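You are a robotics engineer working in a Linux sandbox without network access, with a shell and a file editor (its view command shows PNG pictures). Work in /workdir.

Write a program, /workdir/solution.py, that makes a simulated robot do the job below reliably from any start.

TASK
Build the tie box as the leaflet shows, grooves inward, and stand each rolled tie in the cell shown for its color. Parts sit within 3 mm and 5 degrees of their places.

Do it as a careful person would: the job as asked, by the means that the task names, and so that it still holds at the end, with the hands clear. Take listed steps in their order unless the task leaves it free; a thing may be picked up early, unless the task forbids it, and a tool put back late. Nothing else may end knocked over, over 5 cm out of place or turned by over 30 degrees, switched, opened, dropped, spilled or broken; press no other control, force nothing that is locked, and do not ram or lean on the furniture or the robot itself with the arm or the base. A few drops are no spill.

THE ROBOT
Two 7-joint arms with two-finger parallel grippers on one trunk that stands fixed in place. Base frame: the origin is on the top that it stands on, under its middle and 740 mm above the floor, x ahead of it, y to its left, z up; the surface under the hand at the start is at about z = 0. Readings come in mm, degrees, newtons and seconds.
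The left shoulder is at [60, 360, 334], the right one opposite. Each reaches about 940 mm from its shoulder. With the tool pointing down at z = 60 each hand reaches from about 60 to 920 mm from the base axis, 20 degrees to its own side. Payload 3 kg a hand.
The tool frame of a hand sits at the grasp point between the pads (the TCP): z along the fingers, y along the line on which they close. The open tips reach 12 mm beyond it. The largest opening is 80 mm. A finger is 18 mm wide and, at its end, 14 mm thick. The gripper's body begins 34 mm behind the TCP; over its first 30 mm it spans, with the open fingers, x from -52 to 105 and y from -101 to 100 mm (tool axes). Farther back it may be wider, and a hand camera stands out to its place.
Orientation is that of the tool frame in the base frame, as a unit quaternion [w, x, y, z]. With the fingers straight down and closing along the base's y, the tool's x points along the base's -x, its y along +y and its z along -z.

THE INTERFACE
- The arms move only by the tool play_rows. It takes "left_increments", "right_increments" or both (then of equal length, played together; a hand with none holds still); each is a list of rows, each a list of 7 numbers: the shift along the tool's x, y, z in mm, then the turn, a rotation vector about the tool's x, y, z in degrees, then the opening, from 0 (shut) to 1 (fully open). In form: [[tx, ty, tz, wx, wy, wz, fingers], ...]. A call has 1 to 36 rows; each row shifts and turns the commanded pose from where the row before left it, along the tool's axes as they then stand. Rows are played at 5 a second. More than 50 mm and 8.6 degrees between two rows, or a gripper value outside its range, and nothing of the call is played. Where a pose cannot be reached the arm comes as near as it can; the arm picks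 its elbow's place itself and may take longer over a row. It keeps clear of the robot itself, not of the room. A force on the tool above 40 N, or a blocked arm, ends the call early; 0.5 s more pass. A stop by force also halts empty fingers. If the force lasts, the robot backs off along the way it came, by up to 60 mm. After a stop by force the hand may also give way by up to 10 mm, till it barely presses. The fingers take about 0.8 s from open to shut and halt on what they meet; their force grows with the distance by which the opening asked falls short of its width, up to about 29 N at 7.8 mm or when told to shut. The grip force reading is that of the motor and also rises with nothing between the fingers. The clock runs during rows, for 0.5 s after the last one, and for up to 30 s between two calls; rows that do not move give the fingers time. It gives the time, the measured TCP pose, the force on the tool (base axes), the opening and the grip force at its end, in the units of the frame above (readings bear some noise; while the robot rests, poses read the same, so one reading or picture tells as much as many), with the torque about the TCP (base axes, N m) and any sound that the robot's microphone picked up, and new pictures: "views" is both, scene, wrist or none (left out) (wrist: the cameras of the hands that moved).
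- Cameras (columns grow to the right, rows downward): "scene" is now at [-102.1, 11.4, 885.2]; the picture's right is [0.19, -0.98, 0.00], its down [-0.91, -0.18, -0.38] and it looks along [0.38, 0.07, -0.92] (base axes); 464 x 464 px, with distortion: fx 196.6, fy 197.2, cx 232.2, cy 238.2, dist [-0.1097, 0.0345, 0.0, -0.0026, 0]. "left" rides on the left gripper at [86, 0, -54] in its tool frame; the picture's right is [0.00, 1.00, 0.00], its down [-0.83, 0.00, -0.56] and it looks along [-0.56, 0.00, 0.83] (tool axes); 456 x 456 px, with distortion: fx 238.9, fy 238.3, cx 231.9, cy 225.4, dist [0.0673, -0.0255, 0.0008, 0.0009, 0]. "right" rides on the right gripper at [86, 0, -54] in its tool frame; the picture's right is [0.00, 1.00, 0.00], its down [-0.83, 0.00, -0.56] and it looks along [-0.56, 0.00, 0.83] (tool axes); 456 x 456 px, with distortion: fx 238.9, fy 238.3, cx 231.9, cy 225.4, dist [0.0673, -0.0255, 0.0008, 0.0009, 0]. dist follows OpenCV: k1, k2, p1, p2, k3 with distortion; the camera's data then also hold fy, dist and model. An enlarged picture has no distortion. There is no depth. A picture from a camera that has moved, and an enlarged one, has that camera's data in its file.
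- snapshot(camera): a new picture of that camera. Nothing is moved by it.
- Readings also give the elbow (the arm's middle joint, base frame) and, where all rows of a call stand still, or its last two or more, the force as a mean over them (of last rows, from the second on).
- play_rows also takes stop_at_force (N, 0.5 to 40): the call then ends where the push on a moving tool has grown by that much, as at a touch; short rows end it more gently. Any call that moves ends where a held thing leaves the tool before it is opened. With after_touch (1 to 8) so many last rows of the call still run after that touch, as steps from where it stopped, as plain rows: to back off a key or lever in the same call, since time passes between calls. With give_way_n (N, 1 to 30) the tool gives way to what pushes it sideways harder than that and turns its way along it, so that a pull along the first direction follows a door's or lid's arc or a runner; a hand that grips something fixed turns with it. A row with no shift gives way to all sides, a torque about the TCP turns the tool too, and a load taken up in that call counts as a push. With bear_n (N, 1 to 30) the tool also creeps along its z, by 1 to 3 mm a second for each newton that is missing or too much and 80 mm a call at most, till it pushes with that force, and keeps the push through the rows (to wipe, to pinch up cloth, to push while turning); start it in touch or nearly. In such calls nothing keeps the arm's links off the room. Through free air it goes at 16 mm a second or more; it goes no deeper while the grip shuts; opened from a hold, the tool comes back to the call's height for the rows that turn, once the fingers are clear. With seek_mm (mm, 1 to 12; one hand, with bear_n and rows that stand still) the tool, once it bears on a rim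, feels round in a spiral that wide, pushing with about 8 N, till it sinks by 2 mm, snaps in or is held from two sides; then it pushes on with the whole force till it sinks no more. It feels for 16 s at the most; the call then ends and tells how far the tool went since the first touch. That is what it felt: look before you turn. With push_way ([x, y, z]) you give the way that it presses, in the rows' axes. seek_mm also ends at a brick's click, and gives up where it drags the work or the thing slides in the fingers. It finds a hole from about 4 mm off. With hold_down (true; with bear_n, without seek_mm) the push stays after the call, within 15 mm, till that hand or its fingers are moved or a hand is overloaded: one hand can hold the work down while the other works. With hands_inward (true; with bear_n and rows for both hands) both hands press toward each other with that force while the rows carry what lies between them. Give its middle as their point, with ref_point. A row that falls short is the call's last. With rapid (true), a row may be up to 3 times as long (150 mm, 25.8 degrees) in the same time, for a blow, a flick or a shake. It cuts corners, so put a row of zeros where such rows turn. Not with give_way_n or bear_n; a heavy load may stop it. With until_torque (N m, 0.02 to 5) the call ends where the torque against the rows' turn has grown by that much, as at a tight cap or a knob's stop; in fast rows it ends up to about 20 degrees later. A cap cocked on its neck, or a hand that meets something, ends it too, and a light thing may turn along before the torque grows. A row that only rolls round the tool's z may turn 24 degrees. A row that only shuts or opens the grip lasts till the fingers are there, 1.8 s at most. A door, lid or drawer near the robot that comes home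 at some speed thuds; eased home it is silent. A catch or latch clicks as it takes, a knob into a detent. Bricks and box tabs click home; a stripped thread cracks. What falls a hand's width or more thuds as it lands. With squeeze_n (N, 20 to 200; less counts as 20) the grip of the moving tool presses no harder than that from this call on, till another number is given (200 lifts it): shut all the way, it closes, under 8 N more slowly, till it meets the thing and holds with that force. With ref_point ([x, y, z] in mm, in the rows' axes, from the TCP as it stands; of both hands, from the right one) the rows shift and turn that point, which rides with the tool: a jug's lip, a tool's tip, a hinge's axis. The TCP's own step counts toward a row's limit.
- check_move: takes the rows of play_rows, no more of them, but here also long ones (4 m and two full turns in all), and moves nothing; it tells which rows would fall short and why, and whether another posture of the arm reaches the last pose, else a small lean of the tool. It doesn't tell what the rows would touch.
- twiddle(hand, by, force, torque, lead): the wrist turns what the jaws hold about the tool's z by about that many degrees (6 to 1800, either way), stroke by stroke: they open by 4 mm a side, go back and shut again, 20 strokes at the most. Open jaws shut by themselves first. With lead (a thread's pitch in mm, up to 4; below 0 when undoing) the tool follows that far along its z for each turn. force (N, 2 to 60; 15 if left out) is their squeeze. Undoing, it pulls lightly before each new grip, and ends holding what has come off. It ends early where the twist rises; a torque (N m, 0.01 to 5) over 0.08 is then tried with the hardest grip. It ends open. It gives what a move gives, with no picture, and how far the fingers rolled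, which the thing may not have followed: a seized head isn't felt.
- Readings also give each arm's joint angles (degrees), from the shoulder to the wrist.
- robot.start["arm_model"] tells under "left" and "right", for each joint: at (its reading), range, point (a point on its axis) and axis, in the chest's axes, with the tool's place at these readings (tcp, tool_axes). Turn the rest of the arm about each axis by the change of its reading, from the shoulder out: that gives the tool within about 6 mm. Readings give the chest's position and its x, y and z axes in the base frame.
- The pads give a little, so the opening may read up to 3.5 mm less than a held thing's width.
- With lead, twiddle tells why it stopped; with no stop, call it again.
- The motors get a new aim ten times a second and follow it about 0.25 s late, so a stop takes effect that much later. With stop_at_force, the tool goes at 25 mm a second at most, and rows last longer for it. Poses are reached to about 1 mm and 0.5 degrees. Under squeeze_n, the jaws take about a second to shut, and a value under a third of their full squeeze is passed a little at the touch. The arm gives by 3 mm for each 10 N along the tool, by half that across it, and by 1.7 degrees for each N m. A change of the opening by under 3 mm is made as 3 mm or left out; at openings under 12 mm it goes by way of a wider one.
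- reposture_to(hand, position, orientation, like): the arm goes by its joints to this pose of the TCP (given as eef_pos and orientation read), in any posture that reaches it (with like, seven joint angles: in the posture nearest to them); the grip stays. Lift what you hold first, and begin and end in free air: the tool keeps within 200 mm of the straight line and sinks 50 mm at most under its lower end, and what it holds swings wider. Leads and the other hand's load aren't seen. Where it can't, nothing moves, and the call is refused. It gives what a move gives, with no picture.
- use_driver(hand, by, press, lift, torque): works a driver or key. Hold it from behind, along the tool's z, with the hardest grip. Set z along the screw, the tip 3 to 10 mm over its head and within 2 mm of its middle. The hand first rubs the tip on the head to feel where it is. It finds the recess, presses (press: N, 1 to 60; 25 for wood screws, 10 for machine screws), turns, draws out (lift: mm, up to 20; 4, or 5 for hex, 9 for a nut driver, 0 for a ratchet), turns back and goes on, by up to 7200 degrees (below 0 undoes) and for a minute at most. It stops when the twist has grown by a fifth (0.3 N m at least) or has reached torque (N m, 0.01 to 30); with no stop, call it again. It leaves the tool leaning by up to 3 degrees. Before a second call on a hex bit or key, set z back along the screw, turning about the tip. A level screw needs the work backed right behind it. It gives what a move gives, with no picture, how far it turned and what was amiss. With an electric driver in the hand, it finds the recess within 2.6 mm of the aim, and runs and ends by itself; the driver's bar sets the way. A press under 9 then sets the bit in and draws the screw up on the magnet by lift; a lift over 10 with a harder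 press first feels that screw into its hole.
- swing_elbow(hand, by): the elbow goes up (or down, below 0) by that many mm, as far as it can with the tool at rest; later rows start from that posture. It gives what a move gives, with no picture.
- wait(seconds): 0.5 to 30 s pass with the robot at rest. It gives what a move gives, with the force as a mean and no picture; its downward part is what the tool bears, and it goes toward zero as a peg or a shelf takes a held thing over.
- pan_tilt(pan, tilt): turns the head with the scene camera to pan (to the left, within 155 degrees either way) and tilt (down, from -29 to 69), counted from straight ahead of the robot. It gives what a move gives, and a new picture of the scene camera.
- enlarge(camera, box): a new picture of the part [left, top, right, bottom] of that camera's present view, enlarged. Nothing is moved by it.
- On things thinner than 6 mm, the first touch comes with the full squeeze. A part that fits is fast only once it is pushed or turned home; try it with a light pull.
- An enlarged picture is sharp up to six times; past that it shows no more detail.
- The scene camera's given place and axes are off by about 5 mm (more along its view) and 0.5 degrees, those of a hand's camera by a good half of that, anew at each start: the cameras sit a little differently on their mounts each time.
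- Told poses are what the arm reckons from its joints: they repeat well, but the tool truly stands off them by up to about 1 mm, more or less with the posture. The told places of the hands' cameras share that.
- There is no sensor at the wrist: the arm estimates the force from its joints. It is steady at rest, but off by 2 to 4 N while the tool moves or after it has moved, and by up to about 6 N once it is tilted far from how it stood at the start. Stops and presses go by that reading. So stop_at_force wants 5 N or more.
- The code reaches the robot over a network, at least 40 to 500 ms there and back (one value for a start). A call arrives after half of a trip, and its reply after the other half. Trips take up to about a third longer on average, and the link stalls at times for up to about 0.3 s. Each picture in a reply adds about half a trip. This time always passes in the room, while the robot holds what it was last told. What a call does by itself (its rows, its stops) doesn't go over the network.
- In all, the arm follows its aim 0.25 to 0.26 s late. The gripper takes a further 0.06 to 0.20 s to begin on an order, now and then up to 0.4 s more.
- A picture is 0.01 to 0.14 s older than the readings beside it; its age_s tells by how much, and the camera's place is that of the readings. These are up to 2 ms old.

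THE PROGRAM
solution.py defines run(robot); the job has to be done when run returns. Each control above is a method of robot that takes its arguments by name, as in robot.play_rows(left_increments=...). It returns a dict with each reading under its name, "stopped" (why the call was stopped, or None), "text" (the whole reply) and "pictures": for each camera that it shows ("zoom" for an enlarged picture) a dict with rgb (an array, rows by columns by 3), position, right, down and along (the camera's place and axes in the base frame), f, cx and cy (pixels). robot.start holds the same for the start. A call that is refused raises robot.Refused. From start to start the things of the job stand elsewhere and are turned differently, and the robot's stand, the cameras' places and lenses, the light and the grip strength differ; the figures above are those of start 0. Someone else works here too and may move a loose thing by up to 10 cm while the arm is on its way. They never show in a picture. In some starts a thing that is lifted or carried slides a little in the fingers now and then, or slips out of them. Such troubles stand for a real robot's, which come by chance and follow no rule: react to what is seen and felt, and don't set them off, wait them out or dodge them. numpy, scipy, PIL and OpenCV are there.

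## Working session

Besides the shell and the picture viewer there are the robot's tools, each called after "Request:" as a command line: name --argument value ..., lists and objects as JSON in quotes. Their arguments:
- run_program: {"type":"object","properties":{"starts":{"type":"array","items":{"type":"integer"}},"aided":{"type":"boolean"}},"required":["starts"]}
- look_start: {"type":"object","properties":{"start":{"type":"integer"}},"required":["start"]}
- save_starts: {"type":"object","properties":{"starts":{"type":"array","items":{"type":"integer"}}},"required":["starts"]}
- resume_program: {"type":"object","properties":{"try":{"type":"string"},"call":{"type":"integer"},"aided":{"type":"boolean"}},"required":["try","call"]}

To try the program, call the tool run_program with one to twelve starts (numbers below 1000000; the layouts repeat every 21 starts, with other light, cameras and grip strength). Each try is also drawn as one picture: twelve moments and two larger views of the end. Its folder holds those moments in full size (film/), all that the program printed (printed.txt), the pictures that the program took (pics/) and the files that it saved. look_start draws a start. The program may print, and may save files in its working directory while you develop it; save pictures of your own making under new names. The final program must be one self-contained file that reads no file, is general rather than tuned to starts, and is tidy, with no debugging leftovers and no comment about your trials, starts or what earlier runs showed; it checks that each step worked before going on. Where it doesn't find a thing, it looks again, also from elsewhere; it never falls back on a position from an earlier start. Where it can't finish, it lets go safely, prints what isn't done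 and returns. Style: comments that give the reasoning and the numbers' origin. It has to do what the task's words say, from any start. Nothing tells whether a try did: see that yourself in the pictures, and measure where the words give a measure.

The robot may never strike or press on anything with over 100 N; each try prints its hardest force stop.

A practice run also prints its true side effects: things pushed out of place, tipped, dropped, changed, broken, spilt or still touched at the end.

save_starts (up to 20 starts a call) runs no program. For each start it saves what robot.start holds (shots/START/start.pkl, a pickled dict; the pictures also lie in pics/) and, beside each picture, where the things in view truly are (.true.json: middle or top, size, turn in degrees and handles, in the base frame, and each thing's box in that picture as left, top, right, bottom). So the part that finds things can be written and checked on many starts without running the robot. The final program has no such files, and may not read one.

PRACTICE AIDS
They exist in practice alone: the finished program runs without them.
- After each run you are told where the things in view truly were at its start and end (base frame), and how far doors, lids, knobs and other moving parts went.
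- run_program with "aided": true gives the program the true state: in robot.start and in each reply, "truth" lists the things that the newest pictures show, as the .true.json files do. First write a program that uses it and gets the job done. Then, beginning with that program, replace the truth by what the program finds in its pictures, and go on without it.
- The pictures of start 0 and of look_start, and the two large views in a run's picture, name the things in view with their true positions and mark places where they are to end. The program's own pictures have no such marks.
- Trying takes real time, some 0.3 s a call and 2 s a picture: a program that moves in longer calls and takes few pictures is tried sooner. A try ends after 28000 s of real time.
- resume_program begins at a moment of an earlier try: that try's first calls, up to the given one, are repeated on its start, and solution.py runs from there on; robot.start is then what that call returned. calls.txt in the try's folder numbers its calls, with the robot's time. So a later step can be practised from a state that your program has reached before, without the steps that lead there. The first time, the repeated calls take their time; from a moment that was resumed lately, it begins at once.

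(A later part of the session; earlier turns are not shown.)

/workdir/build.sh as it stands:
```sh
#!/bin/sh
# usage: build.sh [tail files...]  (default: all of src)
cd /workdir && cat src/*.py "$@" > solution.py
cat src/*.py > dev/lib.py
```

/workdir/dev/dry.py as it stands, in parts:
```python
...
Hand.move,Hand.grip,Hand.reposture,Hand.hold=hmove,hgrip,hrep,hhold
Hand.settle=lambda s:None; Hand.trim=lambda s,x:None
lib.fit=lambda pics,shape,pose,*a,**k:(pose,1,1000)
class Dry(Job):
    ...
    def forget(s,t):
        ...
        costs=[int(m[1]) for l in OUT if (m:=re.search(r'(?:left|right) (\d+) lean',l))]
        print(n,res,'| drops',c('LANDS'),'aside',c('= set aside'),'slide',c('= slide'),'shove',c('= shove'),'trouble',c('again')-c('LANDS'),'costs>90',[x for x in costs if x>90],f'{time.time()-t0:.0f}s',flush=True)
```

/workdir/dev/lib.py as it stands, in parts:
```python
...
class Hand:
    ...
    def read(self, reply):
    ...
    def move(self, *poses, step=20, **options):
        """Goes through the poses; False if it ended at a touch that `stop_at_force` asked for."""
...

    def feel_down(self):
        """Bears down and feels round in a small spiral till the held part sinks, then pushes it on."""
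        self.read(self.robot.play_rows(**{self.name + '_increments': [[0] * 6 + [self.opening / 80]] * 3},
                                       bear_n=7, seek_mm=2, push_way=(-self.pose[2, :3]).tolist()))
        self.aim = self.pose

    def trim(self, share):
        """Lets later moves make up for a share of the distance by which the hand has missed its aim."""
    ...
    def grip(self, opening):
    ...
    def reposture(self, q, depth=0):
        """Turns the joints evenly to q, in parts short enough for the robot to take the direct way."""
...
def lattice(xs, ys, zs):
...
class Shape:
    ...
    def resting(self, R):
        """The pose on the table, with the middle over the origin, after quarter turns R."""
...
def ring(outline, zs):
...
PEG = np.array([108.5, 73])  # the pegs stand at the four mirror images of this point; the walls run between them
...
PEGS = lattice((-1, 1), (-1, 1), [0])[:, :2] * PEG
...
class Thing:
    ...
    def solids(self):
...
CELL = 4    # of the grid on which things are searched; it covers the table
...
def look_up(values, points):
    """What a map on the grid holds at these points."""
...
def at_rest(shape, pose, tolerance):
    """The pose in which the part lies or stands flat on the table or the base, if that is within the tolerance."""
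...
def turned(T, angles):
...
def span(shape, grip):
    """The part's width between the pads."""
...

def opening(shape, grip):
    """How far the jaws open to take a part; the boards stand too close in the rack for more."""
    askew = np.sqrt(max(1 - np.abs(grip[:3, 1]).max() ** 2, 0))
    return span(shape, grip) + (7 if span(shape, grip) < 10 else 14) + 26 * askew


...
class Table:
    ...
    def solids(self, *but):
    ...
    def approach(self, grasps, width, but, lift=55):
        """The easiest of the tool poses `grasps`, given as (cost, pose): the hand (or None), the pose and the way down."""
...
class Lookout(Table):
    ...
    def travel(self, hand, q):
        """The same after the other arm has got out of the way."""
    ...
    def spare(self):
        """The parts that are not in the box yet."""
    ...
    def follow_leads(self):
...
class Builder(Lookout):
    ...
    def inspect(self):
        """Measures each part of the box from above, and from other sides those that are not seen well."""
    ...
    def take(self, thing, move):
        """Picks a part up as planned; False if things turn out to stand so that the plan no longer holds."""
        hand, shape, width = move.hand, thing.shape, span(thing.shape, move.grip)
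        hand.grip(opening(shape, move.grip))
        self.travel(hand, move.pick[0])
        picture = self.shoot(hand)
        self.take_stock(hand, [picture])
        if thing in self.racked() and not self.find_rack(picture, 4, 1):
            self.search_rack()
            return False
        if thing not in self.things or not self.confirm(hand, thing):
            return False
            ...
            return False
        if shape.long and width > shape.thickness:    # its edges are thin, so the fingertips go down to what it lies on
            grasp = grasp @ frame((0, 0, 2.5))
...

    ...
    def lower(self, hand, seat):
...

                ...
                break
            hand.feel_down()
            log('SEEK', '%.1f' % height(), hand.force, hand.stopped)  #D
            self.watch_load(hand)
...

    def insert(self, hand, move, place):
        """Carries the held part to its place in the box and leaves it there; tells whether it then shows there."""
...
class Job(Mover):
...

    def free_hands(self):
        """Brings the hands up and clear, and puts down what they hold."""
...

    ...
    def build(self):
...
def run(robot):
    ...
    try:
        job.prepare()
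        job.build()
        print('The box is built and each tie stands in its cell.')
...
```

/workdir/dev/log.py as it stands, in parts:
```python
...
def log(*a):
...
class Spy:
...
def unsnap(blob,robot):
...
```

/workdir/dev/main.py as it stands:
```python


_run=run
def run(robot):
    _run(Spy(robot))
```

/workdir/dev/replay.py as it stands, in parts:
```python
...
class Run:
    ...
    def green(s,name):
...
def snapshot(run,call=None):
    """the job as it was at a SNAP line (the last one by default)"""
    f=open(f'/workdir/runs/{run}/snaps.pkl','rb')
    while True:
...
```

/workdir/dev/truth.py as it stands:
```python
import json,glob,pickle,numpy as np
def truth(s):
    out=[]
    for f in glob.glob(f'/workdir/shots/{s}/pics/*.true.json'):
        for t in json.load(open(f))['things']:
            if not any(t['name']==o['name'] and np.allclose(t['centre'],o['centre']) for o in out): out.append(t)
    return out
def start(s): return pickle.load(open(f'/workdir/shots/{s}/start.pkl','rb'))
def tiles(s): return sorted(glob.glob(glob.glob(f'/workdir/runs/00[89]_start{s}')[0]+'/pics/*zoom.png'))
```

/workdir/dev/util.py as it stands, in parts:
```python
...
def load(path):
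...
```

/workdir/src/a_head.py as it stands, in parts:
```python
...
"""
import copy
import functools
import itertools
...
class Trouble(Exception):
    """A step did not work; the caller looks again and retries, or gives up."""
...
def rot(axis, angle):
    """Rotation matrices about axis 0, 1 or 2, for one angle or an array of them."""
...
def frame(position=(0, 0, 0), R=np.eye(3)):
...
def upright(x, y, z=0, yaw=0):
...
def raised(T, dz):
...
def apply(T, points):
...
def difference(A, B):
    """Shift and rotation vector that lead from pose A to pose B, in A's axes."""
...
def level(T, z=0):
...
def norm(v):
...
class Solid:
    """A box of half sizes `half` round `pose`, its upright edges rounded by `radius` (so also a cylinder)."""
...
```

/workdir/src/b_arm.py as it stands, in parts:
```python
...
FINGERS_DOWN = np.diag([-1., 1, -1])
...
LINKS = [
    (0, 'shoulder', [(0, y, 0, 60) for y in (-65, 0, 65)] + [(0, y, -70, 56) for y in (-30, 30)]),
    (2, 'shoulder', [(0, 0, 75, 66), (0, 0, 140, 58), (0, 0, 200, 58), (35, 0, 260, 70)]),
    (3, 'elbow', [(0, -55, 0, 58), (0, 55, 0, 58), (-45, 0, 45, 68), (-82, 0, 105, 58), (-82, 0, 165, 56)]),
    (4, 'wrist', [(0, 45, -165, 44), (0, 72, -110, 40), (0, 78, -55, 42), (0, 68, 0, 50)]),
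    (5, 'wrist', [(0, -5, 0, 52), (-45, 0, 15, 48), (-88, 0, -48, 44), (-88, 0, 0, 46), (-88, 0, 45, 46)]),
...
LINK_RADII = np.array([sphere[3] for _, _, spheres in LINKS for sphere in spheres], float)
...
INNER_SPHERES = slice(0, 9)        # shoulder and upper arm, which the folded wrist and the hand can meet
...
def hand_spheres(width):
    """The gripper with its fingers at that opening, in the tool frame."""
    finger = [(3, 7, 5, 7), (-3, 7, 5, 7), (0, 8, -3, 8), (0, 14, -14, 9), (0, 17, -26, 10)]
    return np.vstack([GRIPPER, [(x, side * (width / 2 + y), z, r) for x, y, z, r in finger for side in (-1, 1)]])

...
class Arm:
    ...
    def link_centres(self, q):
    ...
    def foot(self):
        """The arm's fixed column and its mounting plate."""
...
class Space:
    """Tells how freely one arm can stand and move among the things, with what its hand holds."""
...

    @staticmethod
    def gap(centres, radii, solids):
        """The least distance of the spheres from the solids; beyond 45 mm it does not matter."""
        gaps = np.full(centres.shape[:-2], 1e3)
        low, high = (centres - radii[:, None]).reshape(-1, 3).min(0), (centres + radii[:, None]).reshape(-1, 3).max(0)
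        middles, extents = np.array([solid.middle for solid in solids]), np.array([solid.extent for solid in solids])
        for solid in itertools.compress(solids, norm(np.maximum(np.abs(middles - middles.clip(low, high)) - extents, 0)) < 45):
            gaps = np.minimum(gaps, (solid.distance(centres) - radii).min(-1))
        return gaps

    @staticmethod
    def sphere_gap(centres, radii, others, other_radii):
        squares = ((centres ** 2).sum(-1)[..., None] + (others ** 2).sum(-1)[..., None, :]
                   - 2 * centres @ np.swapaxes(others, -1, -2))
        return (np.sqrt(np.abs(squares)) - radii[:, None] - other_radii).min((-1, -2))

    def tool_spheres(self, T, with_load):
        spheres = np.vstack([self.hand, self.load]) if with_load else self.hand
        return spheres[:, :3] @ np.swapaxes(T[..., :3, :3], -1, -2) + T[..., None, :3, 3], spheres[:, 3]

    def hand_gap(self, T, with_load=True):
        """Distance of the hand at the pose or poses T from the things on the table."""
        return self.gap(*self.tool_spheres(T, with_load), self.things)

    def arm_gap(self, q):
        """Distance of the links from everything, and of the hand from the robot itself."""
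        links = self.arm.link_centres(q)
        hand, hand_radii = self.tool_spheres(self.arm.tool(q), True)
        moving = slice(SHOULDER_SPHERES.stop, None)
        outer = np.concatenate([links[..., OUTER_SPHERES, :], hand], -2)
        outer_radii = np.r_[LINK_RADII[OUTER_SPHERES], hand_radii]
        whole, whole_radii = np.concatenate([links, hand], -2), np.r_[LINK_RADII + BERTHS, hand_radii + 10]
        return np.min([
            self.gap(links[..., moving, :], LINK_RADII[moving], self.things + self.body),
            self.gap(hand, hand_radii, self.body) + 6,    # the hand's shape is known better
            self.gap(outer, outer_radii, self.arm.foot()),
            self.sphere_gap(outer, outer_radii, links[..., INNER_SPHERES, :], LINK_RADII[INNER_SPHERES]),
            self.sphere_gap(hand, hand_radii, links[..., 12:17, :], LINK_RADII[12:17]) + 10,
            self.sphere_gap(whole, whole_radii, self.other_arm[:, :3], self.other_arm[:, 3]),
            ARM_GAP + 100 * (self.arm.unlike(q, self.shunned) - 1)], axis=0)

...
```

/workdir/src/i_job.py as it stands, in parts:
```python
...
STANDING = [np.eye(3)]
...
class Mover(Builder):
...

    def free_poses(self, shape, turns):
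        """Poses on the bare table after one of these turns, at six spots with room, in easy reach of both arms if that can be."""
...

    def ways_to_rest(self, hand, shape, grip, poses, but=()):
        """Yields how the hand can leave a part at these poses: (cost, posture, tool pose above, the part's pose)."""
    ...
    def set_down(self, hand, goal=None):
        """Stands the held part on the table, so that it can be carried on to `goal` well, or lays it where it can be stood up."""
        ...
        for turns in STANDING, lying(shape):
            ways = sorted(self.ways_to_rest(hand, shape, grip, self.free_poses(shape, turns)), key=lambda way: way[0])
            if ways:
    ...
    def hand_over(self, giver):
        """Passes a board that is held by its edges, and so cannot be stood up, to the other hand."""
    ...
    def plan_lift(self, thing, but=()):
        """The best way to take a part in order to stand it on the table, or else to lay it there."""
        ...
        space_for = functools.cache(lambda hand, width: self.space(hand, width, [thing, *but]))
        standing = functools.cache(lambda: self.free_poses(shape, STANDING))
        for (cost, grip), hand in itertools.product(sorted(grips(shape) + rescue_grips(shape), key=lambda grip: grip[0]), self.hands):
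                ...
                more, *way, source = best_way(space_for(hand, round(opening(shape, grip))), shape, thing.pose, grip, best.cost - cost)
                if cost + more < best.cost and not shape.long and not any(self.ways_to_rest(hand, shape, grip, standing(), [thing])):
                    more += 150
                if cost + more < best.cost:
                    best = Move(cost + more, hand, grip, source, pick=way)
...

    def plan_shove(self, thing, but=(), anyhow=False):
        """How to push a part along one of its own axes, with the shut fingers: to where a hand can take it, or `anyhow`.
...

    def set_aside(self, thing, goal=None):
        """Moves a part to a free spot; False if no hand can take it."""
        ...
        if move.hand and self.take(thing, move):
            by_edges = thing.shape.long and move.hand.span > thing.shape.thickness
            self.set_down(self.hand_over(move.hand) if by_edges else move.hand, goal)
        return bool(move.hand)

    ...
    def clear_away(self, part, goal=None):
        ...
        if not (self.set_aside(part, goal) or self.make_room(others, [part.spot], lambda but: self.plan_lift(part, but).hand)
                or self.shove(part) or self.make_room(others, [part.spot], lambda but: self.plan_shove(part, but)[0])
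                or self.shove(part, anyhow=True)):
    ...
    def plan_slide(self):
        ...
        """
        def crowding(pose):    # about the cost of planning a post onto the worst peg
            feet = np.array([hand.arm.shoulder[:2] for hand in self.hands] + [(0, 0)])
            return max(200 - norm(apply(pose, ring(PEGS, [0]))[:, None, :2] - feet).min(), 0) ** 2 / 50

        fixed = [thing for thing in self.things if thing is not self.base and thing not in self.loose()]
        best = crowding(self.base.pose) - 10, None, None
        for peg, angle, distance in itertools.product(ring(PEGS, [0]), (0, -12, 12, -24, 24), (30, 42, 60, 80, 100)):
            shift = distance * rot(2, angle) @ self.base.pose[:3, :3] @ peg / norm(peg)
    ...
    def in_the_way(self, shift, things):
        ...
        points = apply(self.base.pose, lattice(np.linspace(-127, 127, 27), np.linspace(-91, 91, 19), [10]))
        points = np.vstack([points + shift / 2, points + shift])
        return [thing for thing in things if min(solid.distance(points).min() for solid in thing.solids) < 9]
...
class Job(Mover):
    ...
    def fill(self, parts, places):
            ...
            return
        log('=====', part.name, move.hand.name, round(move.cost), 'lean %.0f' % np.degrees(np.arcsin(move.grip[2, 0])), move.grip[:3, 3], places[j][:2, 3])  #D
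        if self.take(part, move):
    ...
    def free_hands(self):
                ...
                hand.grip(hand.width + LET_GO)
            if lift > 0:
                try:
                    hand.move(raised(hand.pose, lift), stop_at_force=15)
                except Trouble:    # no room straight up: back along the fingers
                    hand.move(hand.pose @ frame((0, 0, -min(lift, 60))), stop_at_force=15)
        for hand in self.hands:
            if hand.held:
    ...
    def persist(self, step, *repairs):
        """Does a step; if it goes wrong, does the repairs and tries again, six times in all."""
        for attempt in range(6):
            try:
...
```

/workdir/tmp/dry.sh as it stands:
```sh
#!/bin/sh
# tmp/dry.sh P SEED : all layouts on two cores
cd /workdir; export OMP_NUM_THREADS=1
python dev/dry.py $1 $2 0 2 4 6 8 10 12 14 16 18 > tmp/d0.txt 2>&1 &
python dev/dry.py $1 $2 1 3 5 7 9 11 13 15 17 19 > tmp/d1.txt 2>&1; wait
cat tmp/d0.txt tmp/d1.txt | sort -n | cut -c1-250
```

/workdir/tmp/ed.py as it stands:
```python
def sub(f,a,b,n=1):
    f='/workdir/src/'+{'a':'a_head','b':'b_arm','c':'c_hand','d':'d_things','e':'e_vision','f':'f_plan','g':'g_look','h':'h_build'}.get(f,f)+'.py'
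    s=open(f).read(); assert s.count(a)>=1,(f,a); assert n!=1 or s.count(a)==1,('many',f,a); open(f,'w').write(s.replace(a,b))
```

```bash
cd /workdir && cat > tmp/e6.py <<'E'
import sys; sys.path[:0]=['tmp','dev']
from ed import sub
sub('b','(0, 14, -14, 9)','(0, 13.5, -14, 9)')
sub('b','''            self.gap(outer, outer_radii, self.arm.foot()),
            self.sphere_gap(outer, outer_radii, links[..., INNER_SPHERES, :], LINK_RADII[INNER_SPHERES]),
''','''            self.gap(outer, outer_radii, self.arm.foot()) - 10,    # the robot keeps the arm about that much farther from itself
            self.sphere_gap(outer, outer_radii, links[..., INNER_SPHERES, :], LINK_RADII[INNER_SPHERES]) - 14,
''')
s=open('src/i_job.py').read()
i=s.index('    def free_poses'); j=s.index('    def ways_to_rest')
s=s[:i]+'''    def free_poses(self, hand, shape, turns):
        """Poses on the bare table after one of these turns, at six spots with room that the hand reaches well, and the other one too."""
        spots, yaws = lattice(range(200, 600, 20), range(-560, 561, 20), [15]), np.arange(0, 360, 30)
        points = spots[:, None, None] + rot(2, yaws)[:, None, :, 0] * np.linspace(-1, 1, 7)[:, None] * shape.half[0] * shape.long
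        bare = CELL * cv2.distanceTransform(self.bare.astype(np.uint8), cv2.DIST_L2, 3)
        room = np.min([solid.distance(points) for solid in self.solids() + self.kept_free] + [look_up(bare, points)], 0).min(-1)
        own, other = (norm(spots[:, :2] - h.arm.shoulder[:2]) for h in (hand, self.other(hand)))
        merit = np.minimum(room.max(1), 95) - .1 * np.abs(own - 470) - .05 * other - np.maximum(own - 760, 0)
        merit[(room.max(1) < 45) | (norm(spots[:, :2]) < 230) | (np.minimum(own, other) < 270)] = -np.inf
        poses = []
        for _ in range(6):
            best = merit.argmax()
            poses += [upright(*spots[best, :2], 0, yaw) @ shape.resting(R)
                      for yaw in yaws[(room[best] >= 45) & np.isfinite(merit[best])] for R in turns]
            merit[norm(spots - spots[best]) < 70] = -np.inf
        return poses

'''+s[j:]
i=s.index('    def plan_shove'); j=s.index('    def set_aside')
s=s[:i]+'''    @staticmethod
    def pushes(thing):
        """Yields the ways to move a part with the shut fingers: (direction, whether from on top, [(cost, tool pose)]).

        They push from behind along one of its own axes.  What lies flat they can also press on and draw along,
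        since the pads hold better than the table does.
        """
        shape, middle = thing.shape, thing.pose @ thing.shape.middle
        turns = [(abs(lean), yaw, rot(2, yaw) @ FINGERS_DOWN @ rot(1, lean)) for yaw in range(0, 360, 90) for lean in (0, -15, 15, 30)]
        for axis, sign in itertools.product(np.flatnonzero(np.abs(middle[2, :3]) < .6), (1, -1)):
            back = middle[:3, 3] - sign * shape.half[axis] * middle[:3, axis]
            ahead = upright(*back[:2], 0, np.degrees(np.arctan2(*sign * middle[1::-1, axis])))
            # The shut fingers reach 10 mm along the tool's x and 15 mm along its y; they come down 6 mm behind the part.
            yield ahead[:3, 0], False, [
                (lean + up / 2, ahead @ frame((-16 - 5 * (yaw % 180 > 0), 0, max(back[2] - 12 + up, 1.7) + 12 + lean / 12), R))
                for lean, yaw, R in turns for up in (0, 8)]
        if thing.fallen and not shape.round:
            top = raised(level(middle, middle[2, 3]), np.min(shape.half / (np.abs(middle[2, :3]) + 1e-9)))
            starts = [(lean, same @ frame((0, 0, 12 + lean / 12), R)) for lean, _, R in turns for same in turned(top, (0, 45))]
            for same in turned(top, range(0, 360, 30)):
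                yield same[:3, 0], True, starts

    def plan_shove(self, thing, but=(), anyhow=False):
        """How to push a part to where a hand can take it, or else `anyhow` toward the open.

        Returns the hand, the tool pose to start from, the way down to it, the shift, and whether it is done from on top; or None.
        """
        shape, space = thing.shape, self.space(self.hands[0], 0, [thing, *but])
        inner = lattice(*[np.linspace(2 - half, half - 2, int(half / 4) + 2) for half in shape.half])
        inner = inner[shape.hull[0].distance(apply(shape.middle, inner)) < -1.9]

        def depth(pose):    # of the part in other things
            return -space.gap(apply(pose @ shape.middle, inner), np.zeros(len(inner)), space.things + space.body + space.arm.foot())

        def room(shift):    # at the height of the gripper's body, which reaches 101 mm to each side
            return min(130, *(solid.distance(np.r_[thing.spot + shift[:2], 50]) for solid in self.solids(thing, *but) + space.body + space.arm.foot()))

        options = []
        for way, on_top, starts in self.pushes(thing):
            for distance in range(10, 231, 10):
                shift = way * distance
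                starts = [(cost, start) for cost, start in starts if space.hand_gap(frame(shift) @ start) > 1]
                if not starts or depth(frame(shift) @ thing.pose) > max(depth(thing.pose), 0) + 1:
                    break
                if distance in (30, 60, 100, 150, 230):
                    options.append((distance / 5 - room(shift), starts, shift, on_top))
        for _, starts, shift, on_top in sorted(options, key=lambda option: option[0])[:16]:
            pose = frame(shift) @ thing.pose
            flat = at_rest(shape, pose, np.inf)
            hand, start, way = self.approach(starts, 0, [thing, *but] if on_top else but)
            if hand and (anyhow or self.plan_lift(Thing(thing.name, shape, flat if depth(flat) < 0 else pose), [thing, *but]).hand):
                return hand, start, way, shift, on_top
        return None

    def shove(self, thing, anyhow=False):
        """Pushes a part that no hand can take to a better place; False if that is not possible either."""
        plan = self.plan_shove(thing, (), anyhow)
        log('===== shove', thing.name, plan and (plan[0].name, plan[1][:3, 3], plan[1][:3, 2], plan[3:]))  #D
        if not plan:
            return False
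        hand, start, (posture, above), shift, on_top = plan
        hand.grip(0)
        self.travel(hand, posture)
        hand.move(above)
        hand.trim(.5)
        touched, before = not hand.move(raised(start, -2.5), stop_at_force=8), hand.pose
        if on_top:
            hand.bear_down(frame(shift) @ hand.aim)
        elif before[2, 3] < start[2, 3] + 3:    # a board is thin, so the tips stay just over the table that they have felt
            hand.move(raised(hand.aim, 1.5 * touched))
            hand.move(frame(shift * (1 + 6 / norm(shift))) @ hand.aim, stop_at_force=12)
            hand.move(frame(-4 * shift / norm(shift)) @ hand.pose)
        log('  shoved', (hand.pose - before)[:3, 3], hand.force, bool(hand.stopped))  #D
        thing.pose = frame((hand.pose - before)[:3, 3] * (1, 1, 0)) @ thing.pose
        self.forget(thing)
        hand.move(frame((above - start)[:3, 3]) @ hand.pose)
        return True

'''+s[j:]
open('src/i_job.py','w').write(s)
sub('i_job','self.free_poses(shape, turns))','self.free_poses(hand, shape, turns))')
sub('i_job','standing = functools.cache(lambda: self.free_poses(shape, STANDING))','standing = functools.cache(lambda hand: self.free_poses(hand, shape, STANDING))')
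sub('i_job','''                if cost + more < best.cost and not shape.long and not any(self.ways_to_rest(hand, shape, grip, standing(), [thing])):
                    more += 150
''','''                if cost + more < best.cost and not by_edges(shape, grip) and not any(self.ways_to_rest(hand, shape, grip, standing(hand), [thing])):
                    more += 150
''')
sub('i_job','''            by_edges = thing.shape.long and move.hand.span > thing.shape.thickness
            self.set_down(self.hand_over(move.hand) if by_edges else move.hand, goal)
''','''            self.set_down(self.hand_over(move.hand) if by_edges(thing.shape, move.grip) else move.hand, goal)
''')
sub('h',"if shape.long and width > shape.thickness:    # its edges are thin","if by_edges(shape, move.grip):    # they are thin")
sub('f','''def opening(shape, grip):''','''def by_edges(shape, grip):
    return shape.long and span(shape, grip) > shape.thickness


def opening(shape, grip):''')
sub('i_job',"lambda but: self.plan_shove(part, but)[0])","lambda but: self.plan_shove(part, but))")
sub('c','''    def feel_down(self):
        """Bears down and feels round in a small spiral till the held part sinks, then pushes it on."""
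        self.read(self.robot.play_rows(**{self.name + '_increments': [[0] * 6 + [self.opening / 80]] * 3},
                                       bear_n=7, seek_mm=2, push_way=(-self.pose[2, :3]).tolist()))
        self.aim = self.pose
''','''    def bear_down(self, pose, **options):
        """Bears down with 7 N, well over the error of the force reading, and keeps that up on the way to the pose."""
        rows = self.rows([self.aim, self.aim, pose], 8)
        self.read(self.robot.play_rows(**{self.name + '_increments': rows}, bear_n=7, push_way=(-self.pose[2, :3]).tolist(), **options))
        self.aim = self.pose
''')
sub('h','            hand.feel_down()\n','            hand.bear_down(hand.aim, seek_mm=2)\n')
# slide
sub('i_job','''        def crowding(pose):    # about the cost of planning a post onto the worst peg
            feet = np.array([hand.arm.shoulder[:2] for hand in self.hands] + [(0, 0)])
            return max(200 - norm(apply(pose, ring(PEGS, [0]))[:, None, :2] - feet).min(), 0) ** 2 / 50
''','''        def crowding(pose):    # about the cost of planning a post onto the worst peg, and the back wall in before the leaflet
            feet = np.array([hand.arm.shoulder[:2] for hand in self.hands] + [(0, 0)])
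            grippers = apply(pose, ring([(0, -PEG[1]), (0, PEG[1]), (PEG[0], 0), (-PEG[0], 0)], [110]))
            return (max(200 - norm(apply(pose, ring(PEGS, [0]))[:, None, :2] - feet).min(), 0) ** 2 / 50
                    + max(115 - self.leaflet.solids[0].distance(grippers).min(), 0) ** 2 / 5)
''')
sub('i_job','(30, 42, 60, 80, 100))','(30, 42, 60, 80, 100, 130, 160))')
sub('i_job','''        points = np.vstack([points + shift / 2, points + shift])''','''        points = np.vstack([points + share * shift for share in (.33, .67, 1)])''')
sub('i_job','''            if lift > 0:
                try:
                    hand.move(raised(hand.pose, lift), stop_at_force=15)
                except Trouble:    # no room straight up: back along the fingers
                    hand.move(hand.pose @ frame((0, 0, -min(lift, 60))), stop_at_force=15)
''','''            # Straight up, else back along the fingers; if there is no room for either, a route will lead out.
            for pose in [raised(hand.pose, lift), hand.pose @ frame((0, 0, -min(lift, 60)))] * int(lift > 0):
                with contextlib.suppress(Trouble):
                    hand.move(pose, stop_at_force=15)
                    break
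''')
sub('a','import copy\n','import contextlib\nimport copy\n')
sub('i_job','six times in all."""\n        for attempt in range(6):','ten times in all."""\n        for attempt in range(10):')
E
python tmp/e6.py && sed -i 's/^Hand.settle=lambda s:None;/Hand.bear_down=lambda s,p,**o:s.move(p); Hand.settle=lambda s:None;/' dev/dry.py && ./build.sh dev/log.py dev/main.py && tmp/dry.sh 0 0
```

```text
0 ok | drops 0 aside 0 slide 1 shove 0 trouble 0 costs>90 [98, 168] 28s
1 ok | drops 0 aside 2 slide 1 shove 0 trouble 0 costs>90 [110, 94, 167, 120] 48s
2 ok | drops 0 aside 0 slide 1 shove 0 trouble 0 costs>90 [93, 106, 106, 131] 27s
3 ok | drops 0 aside 0 slide 0 shove 0 trouble 0 costs>90 [92, 99, 126, 120] 26s
4 ok | drops 0 aside 0 slide 0 shove 0 trouble 0 costs>90 [96, 93] 27s
5 ok | drops 0 aside 0 slide 0 shove 0 trouble 0 costs>90 [101] 23s
6 ok | drops 0 aside 0 slide 1 shove 0 trouble 0 costs>90 [119] 26s
7 ok | drops 0 aside 0 slide 1 shove 0 trouble 1 costs>90 [131, 116, 239, 96, 157, 112, 104, 115, 127] 42s
8 ok | drops 0 aside 0 slide 1 shove 0 trouble 0 costs>90 [] 23s
9 ok | drops 0 aside 0 slide 0 shove 0 trouble 0 costs>90 [149] 20s
10 ok | drops 0 aside 0 slide 1 shove 0 trouble 0 costs>90 [] 26s
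11 ok | drops 0 aside 0 slide 1 shove 0 trouble 0 costs>90 [91, 119] 24s
12 ok | drops 0 aside 0 slide 0 shove 0 trouble 0 costs>90 [180, 93] 25s
13 ok | drops 0 aside 0 slide 0 shove 0 trouble 0 costs>90 [93, 91] 26s
14 ok | drops 0 aside 0 slide 1 shove 0 trouble 0 costs>90 [163, 94] 39s
15 ok | drops 0 aside 0 slide 1 shove 0 trouble 0 costs>90 [96, 113, 122, 136] 26s
16 ok | drops 0 aside 2 slide 3 shove 0 trouble 0 costs>90 [91] 31s
17 ok | drops 0 aside 0 slide 0 shove 0 trouble 0 costs>90 [99, 99] 21s
18 ok | drops 0 aside 0 slide 1 shove 0 trouble 0 costs>90 [97, 113, 113, 160] 28s
19 ok | drops 0 aside 1 slide 0 shove 0 trouble 0 costs>90 [96] 32s
```

```bash
cd /workdir && sed -i "s/move.grip\[:3, 3\], places\[j\]\[:2, 3\])  #D/move.grip[:3, 3], places[j][:2, 3], move.pick[0].round(), move.place[0].round())  #D/" src/i_job.py && ./build.sh dev/log.py dev/main.py; export OMP_NUM_THREADS=1; (python dev/dry.py 0 0 0 1 7 9 >/dev/null & python dev/dry.py 0 0 12 14 18 16 19 >/dev/null; wait); for n in 0 1 7 9 12 14 18; do grep -E '=====.* (1[4-9][0-9]|2[0-9][0-9]) lean' tmp/dry/0.0_0_$n.txt | sed "s/=====/$n/; s/  */ /g; s/\. / /g"; done; grep -E 'slide|aside|again' tmp/dry/0.0_0_{7,16,19,18}.txt | cut -c9-170
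```

```text
0 short wall left 168 lean 0 [-19.5 0 40 ] [-108.5 0 ] [-85 14 70 153 149 -26 37.] [ -68 14 102 159 150 -27 -116.]
1 short wall left 167 lean 0 [19.5 0 40 ] [-108.5 0 ] [ -93 12 92 160 149 -23 -161.] [ 91 15 -77 150 -150 -30 -35.]
7 long wall left 239 lean -10 [30 0 40.] [ 0 -73.] [ 6 -15 -78 161 -36 37 -185.] [ -49 -19 78 163 -159 -30 -71.]
7 short wall left 157 lean 0 [-19.5 0 40 ] [-108.5 0 ] [-120 13 77 155 149 -25 19.] [ 70 -14 -79 158 150 -28 -149.]
9 corner post right 149 lean 50 [ 0 0 55.6] [-108.5 73 ] [101 59 -82 169 44 84 -53.] [ 63 23 -3 123 42 74 28.]
12 short wall left 180 lean 0 [-19.5 0 40 ] [-108.5 0 ] [ 47 13 -72 154 -150 -25 -83.] [ -35 -14 72 161 -150 -27 -146.]
14 short wall left 163 lean 0 [ 5.5 0 40 ] [-108.5 0 ] [ -93 13 72 154 150 -25 -176.] [ -59 -14 74 160 -150 -27 1.]
18 cross divider right 160 lean 30 [-27 0 36.] [-35.5 0 ] [ 39 80 64 59 -37 64 103.] [ 66 30 4 110 -48 44 -65.]
0.0_0_7.txt:===== slide [-108.5   73.     0. ] [23.45 34.85  0.  ]
0.0_0_7.txt:cannot go there (dry); looking again
0.0_0_16.txt:===== slide [-108.5  -73.     0. ] [  57.16 -149.44    0.  ]
0.0_0_16.txt:===== set aside blue tie ('right', 0, array([ 0.,  0., 66.]), array([ 0.,  0., -1.]))
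0.0_0_16.txt:===== slide [-108.5  -73.     0. ] [  57.16 -149.44    0.  ]
0.0_0_16.txt:===== set aside corner post ('right', 0, array([ 0.,  0., 51.]), array([ 0.,  0., -1.]))
0.0_0_16.txt:===== slide [-108.5  -73.     0. ] [  57.16 -149.44    0.  ]
0.0_0_19.txt:===== set aside corner post ('left', 100, array([ 0.  ,  3.21, 50.83]), array([-0.  , -0.64, -0.77]))
0.0_0_18.txt:===== slide [108.5 -73.    0. ] [-20.43 -21.96   0.  ]
```

```bash
cd /workdir && grep -B4 -A1 "blocked" runs/030_start23/log.txt | head -8 | cut -c1-330;  grep -B5 -A1 "blocked" runs/030_start39/log.txt | head -8 | cut -c1-330; python - <<'E'
import sys; sys.path.insert(0,'/workdir/dev')
from truth import *
print(start(0)['arm_model']['left']['range'])
E
cat > tmp/u8.py <<'E'
import glob,re,numpy as np
num=lambda s:np.array([float(x) for x in re.findall(r'-?\d+\.?\d*',s)])
for f in sorted(glob.glob('runs/029*/log.txt')+glob.glob('runs/03*/log.txt')):
    q=None; out=[]
    for l in open(f):
        m=re.match(r'#\d+ t\d+ rep (\w) (\[.*?\]) (\[.*?\])(.*)',l)
        if m: q=num(m[3]); new=True
        if ('gripped' in l or 'PECK' in l) and q is not None and (abs(q[4])>100) : out.append(('G' if 'gripped' in l else 'P'+l.split('] ')[-2].split()[-1][:1] if 0 else 'I' if ' IN ' in l else 'B')+('%d,%d,%d'%(q[3],q[4],q[5]) if new else '')); new=False
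    print(f[5:-8],*out)
E
python tmp/u8.py
```

```text
#415 t728 rows l 2 [316.5 494.6  47.7] F [-3.2 -0.1 -1.6] T [-0.2  -0.48  0.4 ] w 8.4 left joints allow a turn about the tool's z of: [90.0, -320.0] 
gripped 8.4 [ 0.07  0.34  0.39  0.01  0.17 -0.26] [-3.2 -0.1 -1.6]
#416 t729 rows l 4 [316.1 494.9 112.4] F [-2.1 -1.3 -2.8] T [-0.18 -0.31  0.32] w 9.1 left joints allow a turn about the tool's z of: [100.0, -290.0] 
#417 t731 rep l [316. 495. 129.] [-103.   14.   40.  157. -126.  -26. -149.]  
#418 t733 rep l [301. 441. 137.] [-102.    5.   40.  167. -108.  -24. -154.] OFF 55.0 stopped (left hand): the arm was blocked (arm near the robot's body); the commanded pose is now the measured one
TROUBLE Traceback (most recent call last):
--
    hand.reposture(posture)
#576 pic left [0, 0, 456, 456]
rack 1.0 [-1.56  3.08  0.    0.    0.    0.02]
#577 pic left [88, 92, 360, 364]
  locate cross divider 0.97 True [236.35 406.01] [ 0.06 -0.17  0.01]
#578 t873 rows l 1 [261.4 396.4 103.8] F [-0.3  1.   0.5] T [-0.17 -0.05 -0.05] w 13.0 left joints allow a turn about the tool's z of: [150.0, -50.0] 
#579 t875 rows l 3 [261.3 395.6  65.1] F [0.5 1.3 1.2] T [-0.14  0.06 -0.02] w 13.0 left joints allow a turn about the tool's z of: [120.0, 0.0] stopped in row 3 (left hand): the arm was blocked (arm near the robot's body); the commanded pose is now the measured one STOP
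TROUBLE Traceback (most recent call last):
  File "solution.py", line 1910, in close_on
[[-164.0, 164.0], [-99.0, 99.0], [-164.0, 164.0], [6.0, 174.0], [-164.0, 164.0], [-33.0, 179.0], [-209.0, 119.0]]
029_start22 G158,144,-25 G127,-147,8
029_start29
029_start32
029_start35 G156,152,-22 G160,130,-26
030_start23 I158,-153,-22 I G160,-137,-21 G156,-126,-22 G162,-150,-21
030_start25
030_start28
030_start30
030_start37 G152,144,-17
030_start38
030_start39 G159,150,-22 G162,150,-21
030_start40
```

```bash
cd /workdir && cat > tmp/u9.py <<'E'
import sys,glob; sys.path[:0]=['/workdir/dev','/workdir/tmp']
from u4 import *
Q=np.array([q for h,q in good if h=='l' and q[3]>150]); B=np.array([[-102,5,40,167,-108,-24,-154],[27,11,-50,163,-139,-12,-85.]])
arm=H['l'].arm
def g(q):
    links=arm.link_centres(q); o=links[:,14:]; r=LINK_RADII[14:]
    a=Space.sphere_gap(o,r,links[:,:9],LINK_RADII[:9]); b=np.min([(s.distance(o)-r).min(-1) for s in arm.foot()],0); return np.c_[a,b]
for flip in (0,1):
    if flip: lib.LINKS[3]=(4,'wrist',[(x,-y,z,r) for x,y,z,r in lib.LINKS[3][2]])
    G=g(Q); print('blocked',g(B).round().tolist(),'accepted lows',np.sort(G[:,0])[:12].round(),np.sort(G[:,1])[:5].round())
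    print(Q[np.argsort(G[:,0])[:4]].round())
print(Q[np.argsort(-Q[:,3])[:400]][np.abs(Q[np.argsort(-Q[:,3])[:400]][:,4])>90][:14].round())
E
OMP_NUM_THREADS=1 python tmp/u9.py
```

```text
blocked [[41.0, 80.0], [58.0, 103.0]] accepted lows [25. 27. 27. 28. 29. 29. 29. 31. 33. 33. 34. 35.] [80. 85. 87. 88. 88.]
[[  31.  -38.  -67.  170.  -50.   71.    9.]
 [ -77.  -27.   55.  168. -114.  -15.  -65.]
 [  42.  -36.  -64.  170.  -51.   70.    4.]
 [  34.  -40.  -63.  171.  114.  -16.   -7.]]
blocked [[71.0, 137.0], [73.0, 103.0]] accepted lows [-11.  -8.  -1.  -0.   4.   5.   6.  13.  13.  14.  17.  18.] [ 90.  96.  97.  98. 102.]
[[-75. -37.  79. 171.  68.  40. -37.]
 [-84. -34.  82. 170.  68.  37. 104.]
 [-53. -31.  67. 171.  68.  20. -43.]
 [-68.  -5.  79. 167. 108.   0. -32.]]
[[  -8.  -13.  -22.  171.  128.   -2.   41.]
 [ -31.  -15.   24.  171.  -98.   -6.  -82.]
 [ -21.  -14.   13.  171.  -98.   -3.  -84.]
 [ -40.  -20.   12.  171. -137.   -1.  -50.]
 [  34.  -40.  -63.  171.  114.  -16.   -7.]
 [ -48.  -21.   26.  171. -126.   -8.  -78.]
 [ -12.  -14.   -2.  171.  -97.   -6.   20.]
 [ -42.  -12.    8.  170. -120.  -12.  -90.]
 [   0.  -11.   -5.  170. -108.  -11.  -31.]
 [  19.  -15.  -46.  169.  120.   -5.   40.]
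 [  14.  -11.  -34.  169.  127.   10.   25.]
 [ -35.  -23.   25.  169.   99.   24.   64.]
 [  12.  -10.  -31.  169.  128.   11.   25.]
 [ -39.  -12.    6.  169. -122.  -11.  -88.]]
```

```bash
cd /workdir && cat > tmp/e7.py <<'E'
import sys; sys.path[:0]=['tmp','dev']
from ed import sub
sub('i_job','max(200 - norm(apply(pose, ring(PEGS, [0]))[:, None, :2] - feet).min(), 0) ** 2 / 50','max(215 - norm(apply(pose, ring(PEGS, [0]))[:, None, :2] - feet).min(), 0) ** 2 / 30')
sub('c','''            if self.stopped:
                raise Trouble(f'the {self.name} arm was stopped: {self.stopped}')
            if short and norm(difference(self.pose, poses[-1])) > 3:
                self.arm.refused = np.vstack([self.arm.refused, self.q])
                raise Trouble(f'the {self.name} arm cannot go there')
        return True
''','''            self.check_stop()
            if short and norm(difference(self.pose, poses[-1])) > 3:
                self.refuse(self.q, 'it falls short')
        return True

    def refuse(self, q, reason):
        """Gives up the present move, and keeps later plans away from the posture q."""
        self.arm.refused = np.vstack([self.arm.refused, q])
        raise Trouble(f'the {self.name} arm cannot go there: {reason}')

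    def check_stop(self):
        if self.stopped and 'blocked' in self.stopped:
            self.refuse(self.q, self.stopped)
        if self.stopped:
            raise Trouble(f'the {self.name} arm was stopped: {self.stopped}')
''')
sub('c','''                    self.arm.refused = np.vstack([self.arm.refused, part])
                    raise Trouble(f'the {self.name} arm cannot go there: {refusal}') from None
''','''                    self.refuse(part, refusal)
''')
sub('c','''                self.reposture(part, depth)
            if self.stopped:
                raise Trouble(f'the {self.name} arm was stopped: {self.stopped}')
''','''                self.reposture(part, depth)
            self.check_stop()
''')
sub('g','''                hand.arm.refused = np.vstack([hand.arm.refused, q])
                raise Trouble(f'no free way for the {hand.name} arm')
''','''                hand.refuse(q, 'no way is free')
''')
E
python tmp/e7.py && sed -i "s/'costs>90',\[x for x in costs if x>90\]/'sum',sum(costs),[x for x in costs if x>110],[l.split(']')[1][2:] for l in OUT if '= slide' in l][-1:]/" dev/dry.py && ./build.sh dev/log.py dev/main.py && tmp/dry.sh 0 0
```

```text
0 ok | drops 0 aside 0 slide 1 shove 0 trouble 0 sum 864 [168] [' 24.65 -34.01   0.  '] 22s
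1 ok | drops 0 aside 2 slide 1 shove 0 trouble 0 sum 855 [167, 120] ['35.2  22.92  0.  '] 39s
2 ok | drops 0 aside 0 slide 1 shove 0 trouble 0 sum 845 [127] [' 32.61 -26.47   0.  '] 21s
3 ok | drops 0 aside 0 slide 1 shove 0 trouble 0 sum 867 [] [' 20.43 -21.96   0.  '] 20s
4 ok | drops 0 aside 0 slide 0 shove 0 trouble 0 sum 726 [] [] 22s
5 ok | drops 0 aside 0 slide 0 shove 0 trouble 0 sum 641 [] [] 19s
6 ok | drops 0 aside 0 slide 1 shove 0 trouble 0 sum 866 [139] [' 36.71 -20.4    0.  '] 24s
7 ok | drops 0 aside 4 slide 6 shove 0 trouble 0 sum 653 [115] [' 21.56 -20.86   0.  '] 25s
8 ok | drops 0 aside 0 slide 1 shove 0 trouble 0 sum 609 [] [' 37.44 -19.02   0.  '] 21s
9 ok | drops 0 aside 0 slide 0 shove 0 trouble 0 sum 579 [149] [] 18s
10 ok | drops 0 aside 0 slide 1 shove 0 trouble 0 sum 642 [] [' 32.61 -26.47   0.  '] 22s
11 ok | drops 0 aside 0 slide 1 shove 0 trouble 0 sum 815 [121] [' 36.76 -20.32   0.  '] 20s
12 ok | drops 0 aside 0 slide 0 shove 0 trouble 0 sum 894 [180] [] 21s
13 ok | drops 0 aside 0 slide 1 shove 0 trouble 0 sum 777 [] [' 15.87 -25.46   0.  '] 23s
14 ok | drops 0 aside 1 slide 2 shove 0 trouble 0 sum 894 [147] ['-13.8  -99.04   0.  '] 33s
15 ok | drops 0 aside 0 slide 1 shove 0 trouble 0 sum 820 [118, 129] [' 30.18 -29.21   0.  '] 21s
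16 ok | drops 0 aside 2 slide 3 shove 0 trouble 0 sum 620 [] ['  57.16 -149.44    0.  '] 25s
17 ok | drops 0 aside 0 slide 0 shove 0 trouble 0 sum 751 [] [] 18s
18 ok | drops 0 aside 0 slide 1 shove 0 trouble 0 sum 920 [123, 139] ['-15.42 -25.73   0.  '] 23s
19 ok | drops 0 aside 1 slide 0 shove 0 trouble 0 sum 720 [] [] 29s
```

```bash
cd /workdir && cat > dev/mkresume.py <<'E'
import sys,pickle,base64
sys.path.insert(0,'/workdir/dev')
from replay import Run
run,call=sys.argv[1],int(sys.argv[2]); body=sys.argv[3] if len(sys.argv)>3 else None
f=open(f'/workdir/runs/{run}/snaps.pkl','rb')
while True:
    n,what,blob=pickle.load(f)
    if n==call: break
body=body or ('job.free_hands(); job.follow_leads(); job.inspect(); ' if what=='free_hands' else '')+'job.build()'
old=''
if run<'031':
    g=[Run(run).green(n).tolist() for n in('left','right','scene')]
    old=f'''
    for c,g in zip([h.camera for h in job.hands]+[job.scene],{g}): c.green=np.array(g); c.view.green=None
    job.room=[Solid(s.pose,s.half,s.radius) for s in job.room]; job.kept_free=[Solid(s.pose,s.half,s.radius) for s in job.kept_free]'''
open('/workdir/dev/resume.py','w').write(f'''
BLOB={base64.b85encode(blob)!r}
def run(robot):
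    robot=Spy(robot); robot.n={call}; job=unsnap(base64.b85decode(BLOB),robot){old}
    try:
        {body}
    except Exception as e:
        log(traceback.format_exc()); print('FAILED',repr(e))
''')
print(what,len(blob))
E
cat > tmp/u10.py <<'E'
import sys,time; sys.path.insert(0,'/workdir/dev')
from replay import *
j=snapshot('030_start25',523); j.room=[Solid(s.pose,s.half,s.radius) for s in j.room]; j.kept_free=[]
t=[t for t in j.spare() if t.fallen][0]; t0=time.time()
p=j.plan_shove(t); print(p and (p[0].name,p[1],p[2][0],p[3:]),time.time()-t0)
E
OMP_NUM_THREADS=1 python tmp/u10.py
```

```text
('left', array([[ -0.18,  -0.98,  -0.05, 265.82],
       [ -0.95,   0.19,  -0.25, 375.63],
       [  0.26,   0.  ,  -0.97,  18.25],
       [  0.  ,   0.  ,   0.  ,   1.  ]]), array([ -27.02,   14.24,   -2.28,  157.74, -145.34,  -21.38, -164.  ]), (array([-45.34,  39.29,   0.  ]), True)) 0.39375782012939453
```

```bash
cd /workdir && python dev/mkresume.py 030_start25 523 "[job.persist(job.advance,job.free_hands,job.follow_leads,job.inspect) for _ in range(6) if len(job.seated())<11]" && ./build.sh dev/log.py dev/resume.py; (OMP_NUM_THREADS=1 nohup python dev/dry.py .3 1 0 1 2 3 4 5 6 7 8 9 10 11 12 13 14 15 16 17 18 19 > tmp/d2.txt 2>&1 &)
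```

```text
advance 8176
```

Request:
resume_program --try "030_start25" --call 523

```text
start 25: the program ran to its end; ended at 1218 s after 159 calls; force stops 1, the hardest at 40 N; side effects: none; picture: runs/031_start25/film.png
truly, at the start (base frame, mm): tie box base middle [318.0, 212.0, 16.0], turned -88.0 degrees; corner post middle [407.0, -114.0, 30.0], turned -167.0 degrees; corner post middle [272.0, -42.0, 30.0], turned -171.0 degrees; corner post middle [213.0, -21.0, 30.0], turned -129.0 degrees; corner post middle [101.0, 155.0, 30.0], turned 9.0 degrees; long wall middle [263.0, 585.0, 33.0], turned 33.0 degrees; long wall middle [283.0, 555.0, 33.0], turned 33.0 degrees; long divider middle [302.0, 525.0, 31.0], turned 33.0 degrees; short wall middle [322.0, 494.0, 33.0], turned 33.0 degrees; short wall middle [342.0, 464.0, 33.0], turned 33.0 degrees; cross divider middle [362.0, 434.0, 31.0], turned 33.0 degrees; cross divider middle [381.0, 404.0, 31.0], turned 33.0 degrees; red silk tie middle [346.0, -48.0, 38.0], turned 69.0 degrees; blue silk tie middle [308.0, -141.0, 38.0], turned 153.0 degrees; yellow silk tie middle [539.0, 13.0, 38.0], turned -39.0 degrees; green silk tie middle [200.0, -256.0, 38.0], turned 132.0 degrees
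truly, at the end (base frame, mm): tie box base middle [318.0, 212.0, 16.0], turned -88.0 degrees; corner post middle [242.0, 318.0, 48.0], turned -89.0 degrees; corner post middle [388.0, 322.0, 48.0], turned -177.0 degrees; corner post middle [395.0, 106.0, 48.0], turned 92.0 degrees; corner post middle [248.0, 101.0, 48.0], turned 2.0 degrees; long wall middle [391.0, 213.0, 43.0], turned 92.0 degrees; long wall middle [245.0, 209.0, 43.0], turned -88.0 degrees; long divider middle [318.0, 211.0, 41.0], turned -88.0 degrees; short wall middle [322.0, 103.0, 43.0], turned 2.0 degrees; short wall middle [316.0, 320.0, 43.0], turned -178.0 degrees; cross divider middle [320.0, 176.0, 41.0], turned 2.0 degrees; cross divider middle [317.0, 247.0, 41.0], turned 2.0 degrees; red silk tie middle [346.0, -48.0, 38.0], turned 69.0 degrees; blue silk tie middle [308.0, -141.0, 38.0], turned 153.0 degrees; yellow silk tie middle [539.0, 13.0, 38.0], turned -39.0 degrees; green silk tie middle [200.0, -256.0, 38.0], turned 132.0 degrees
cannot hand the cross divider over; looking again
```

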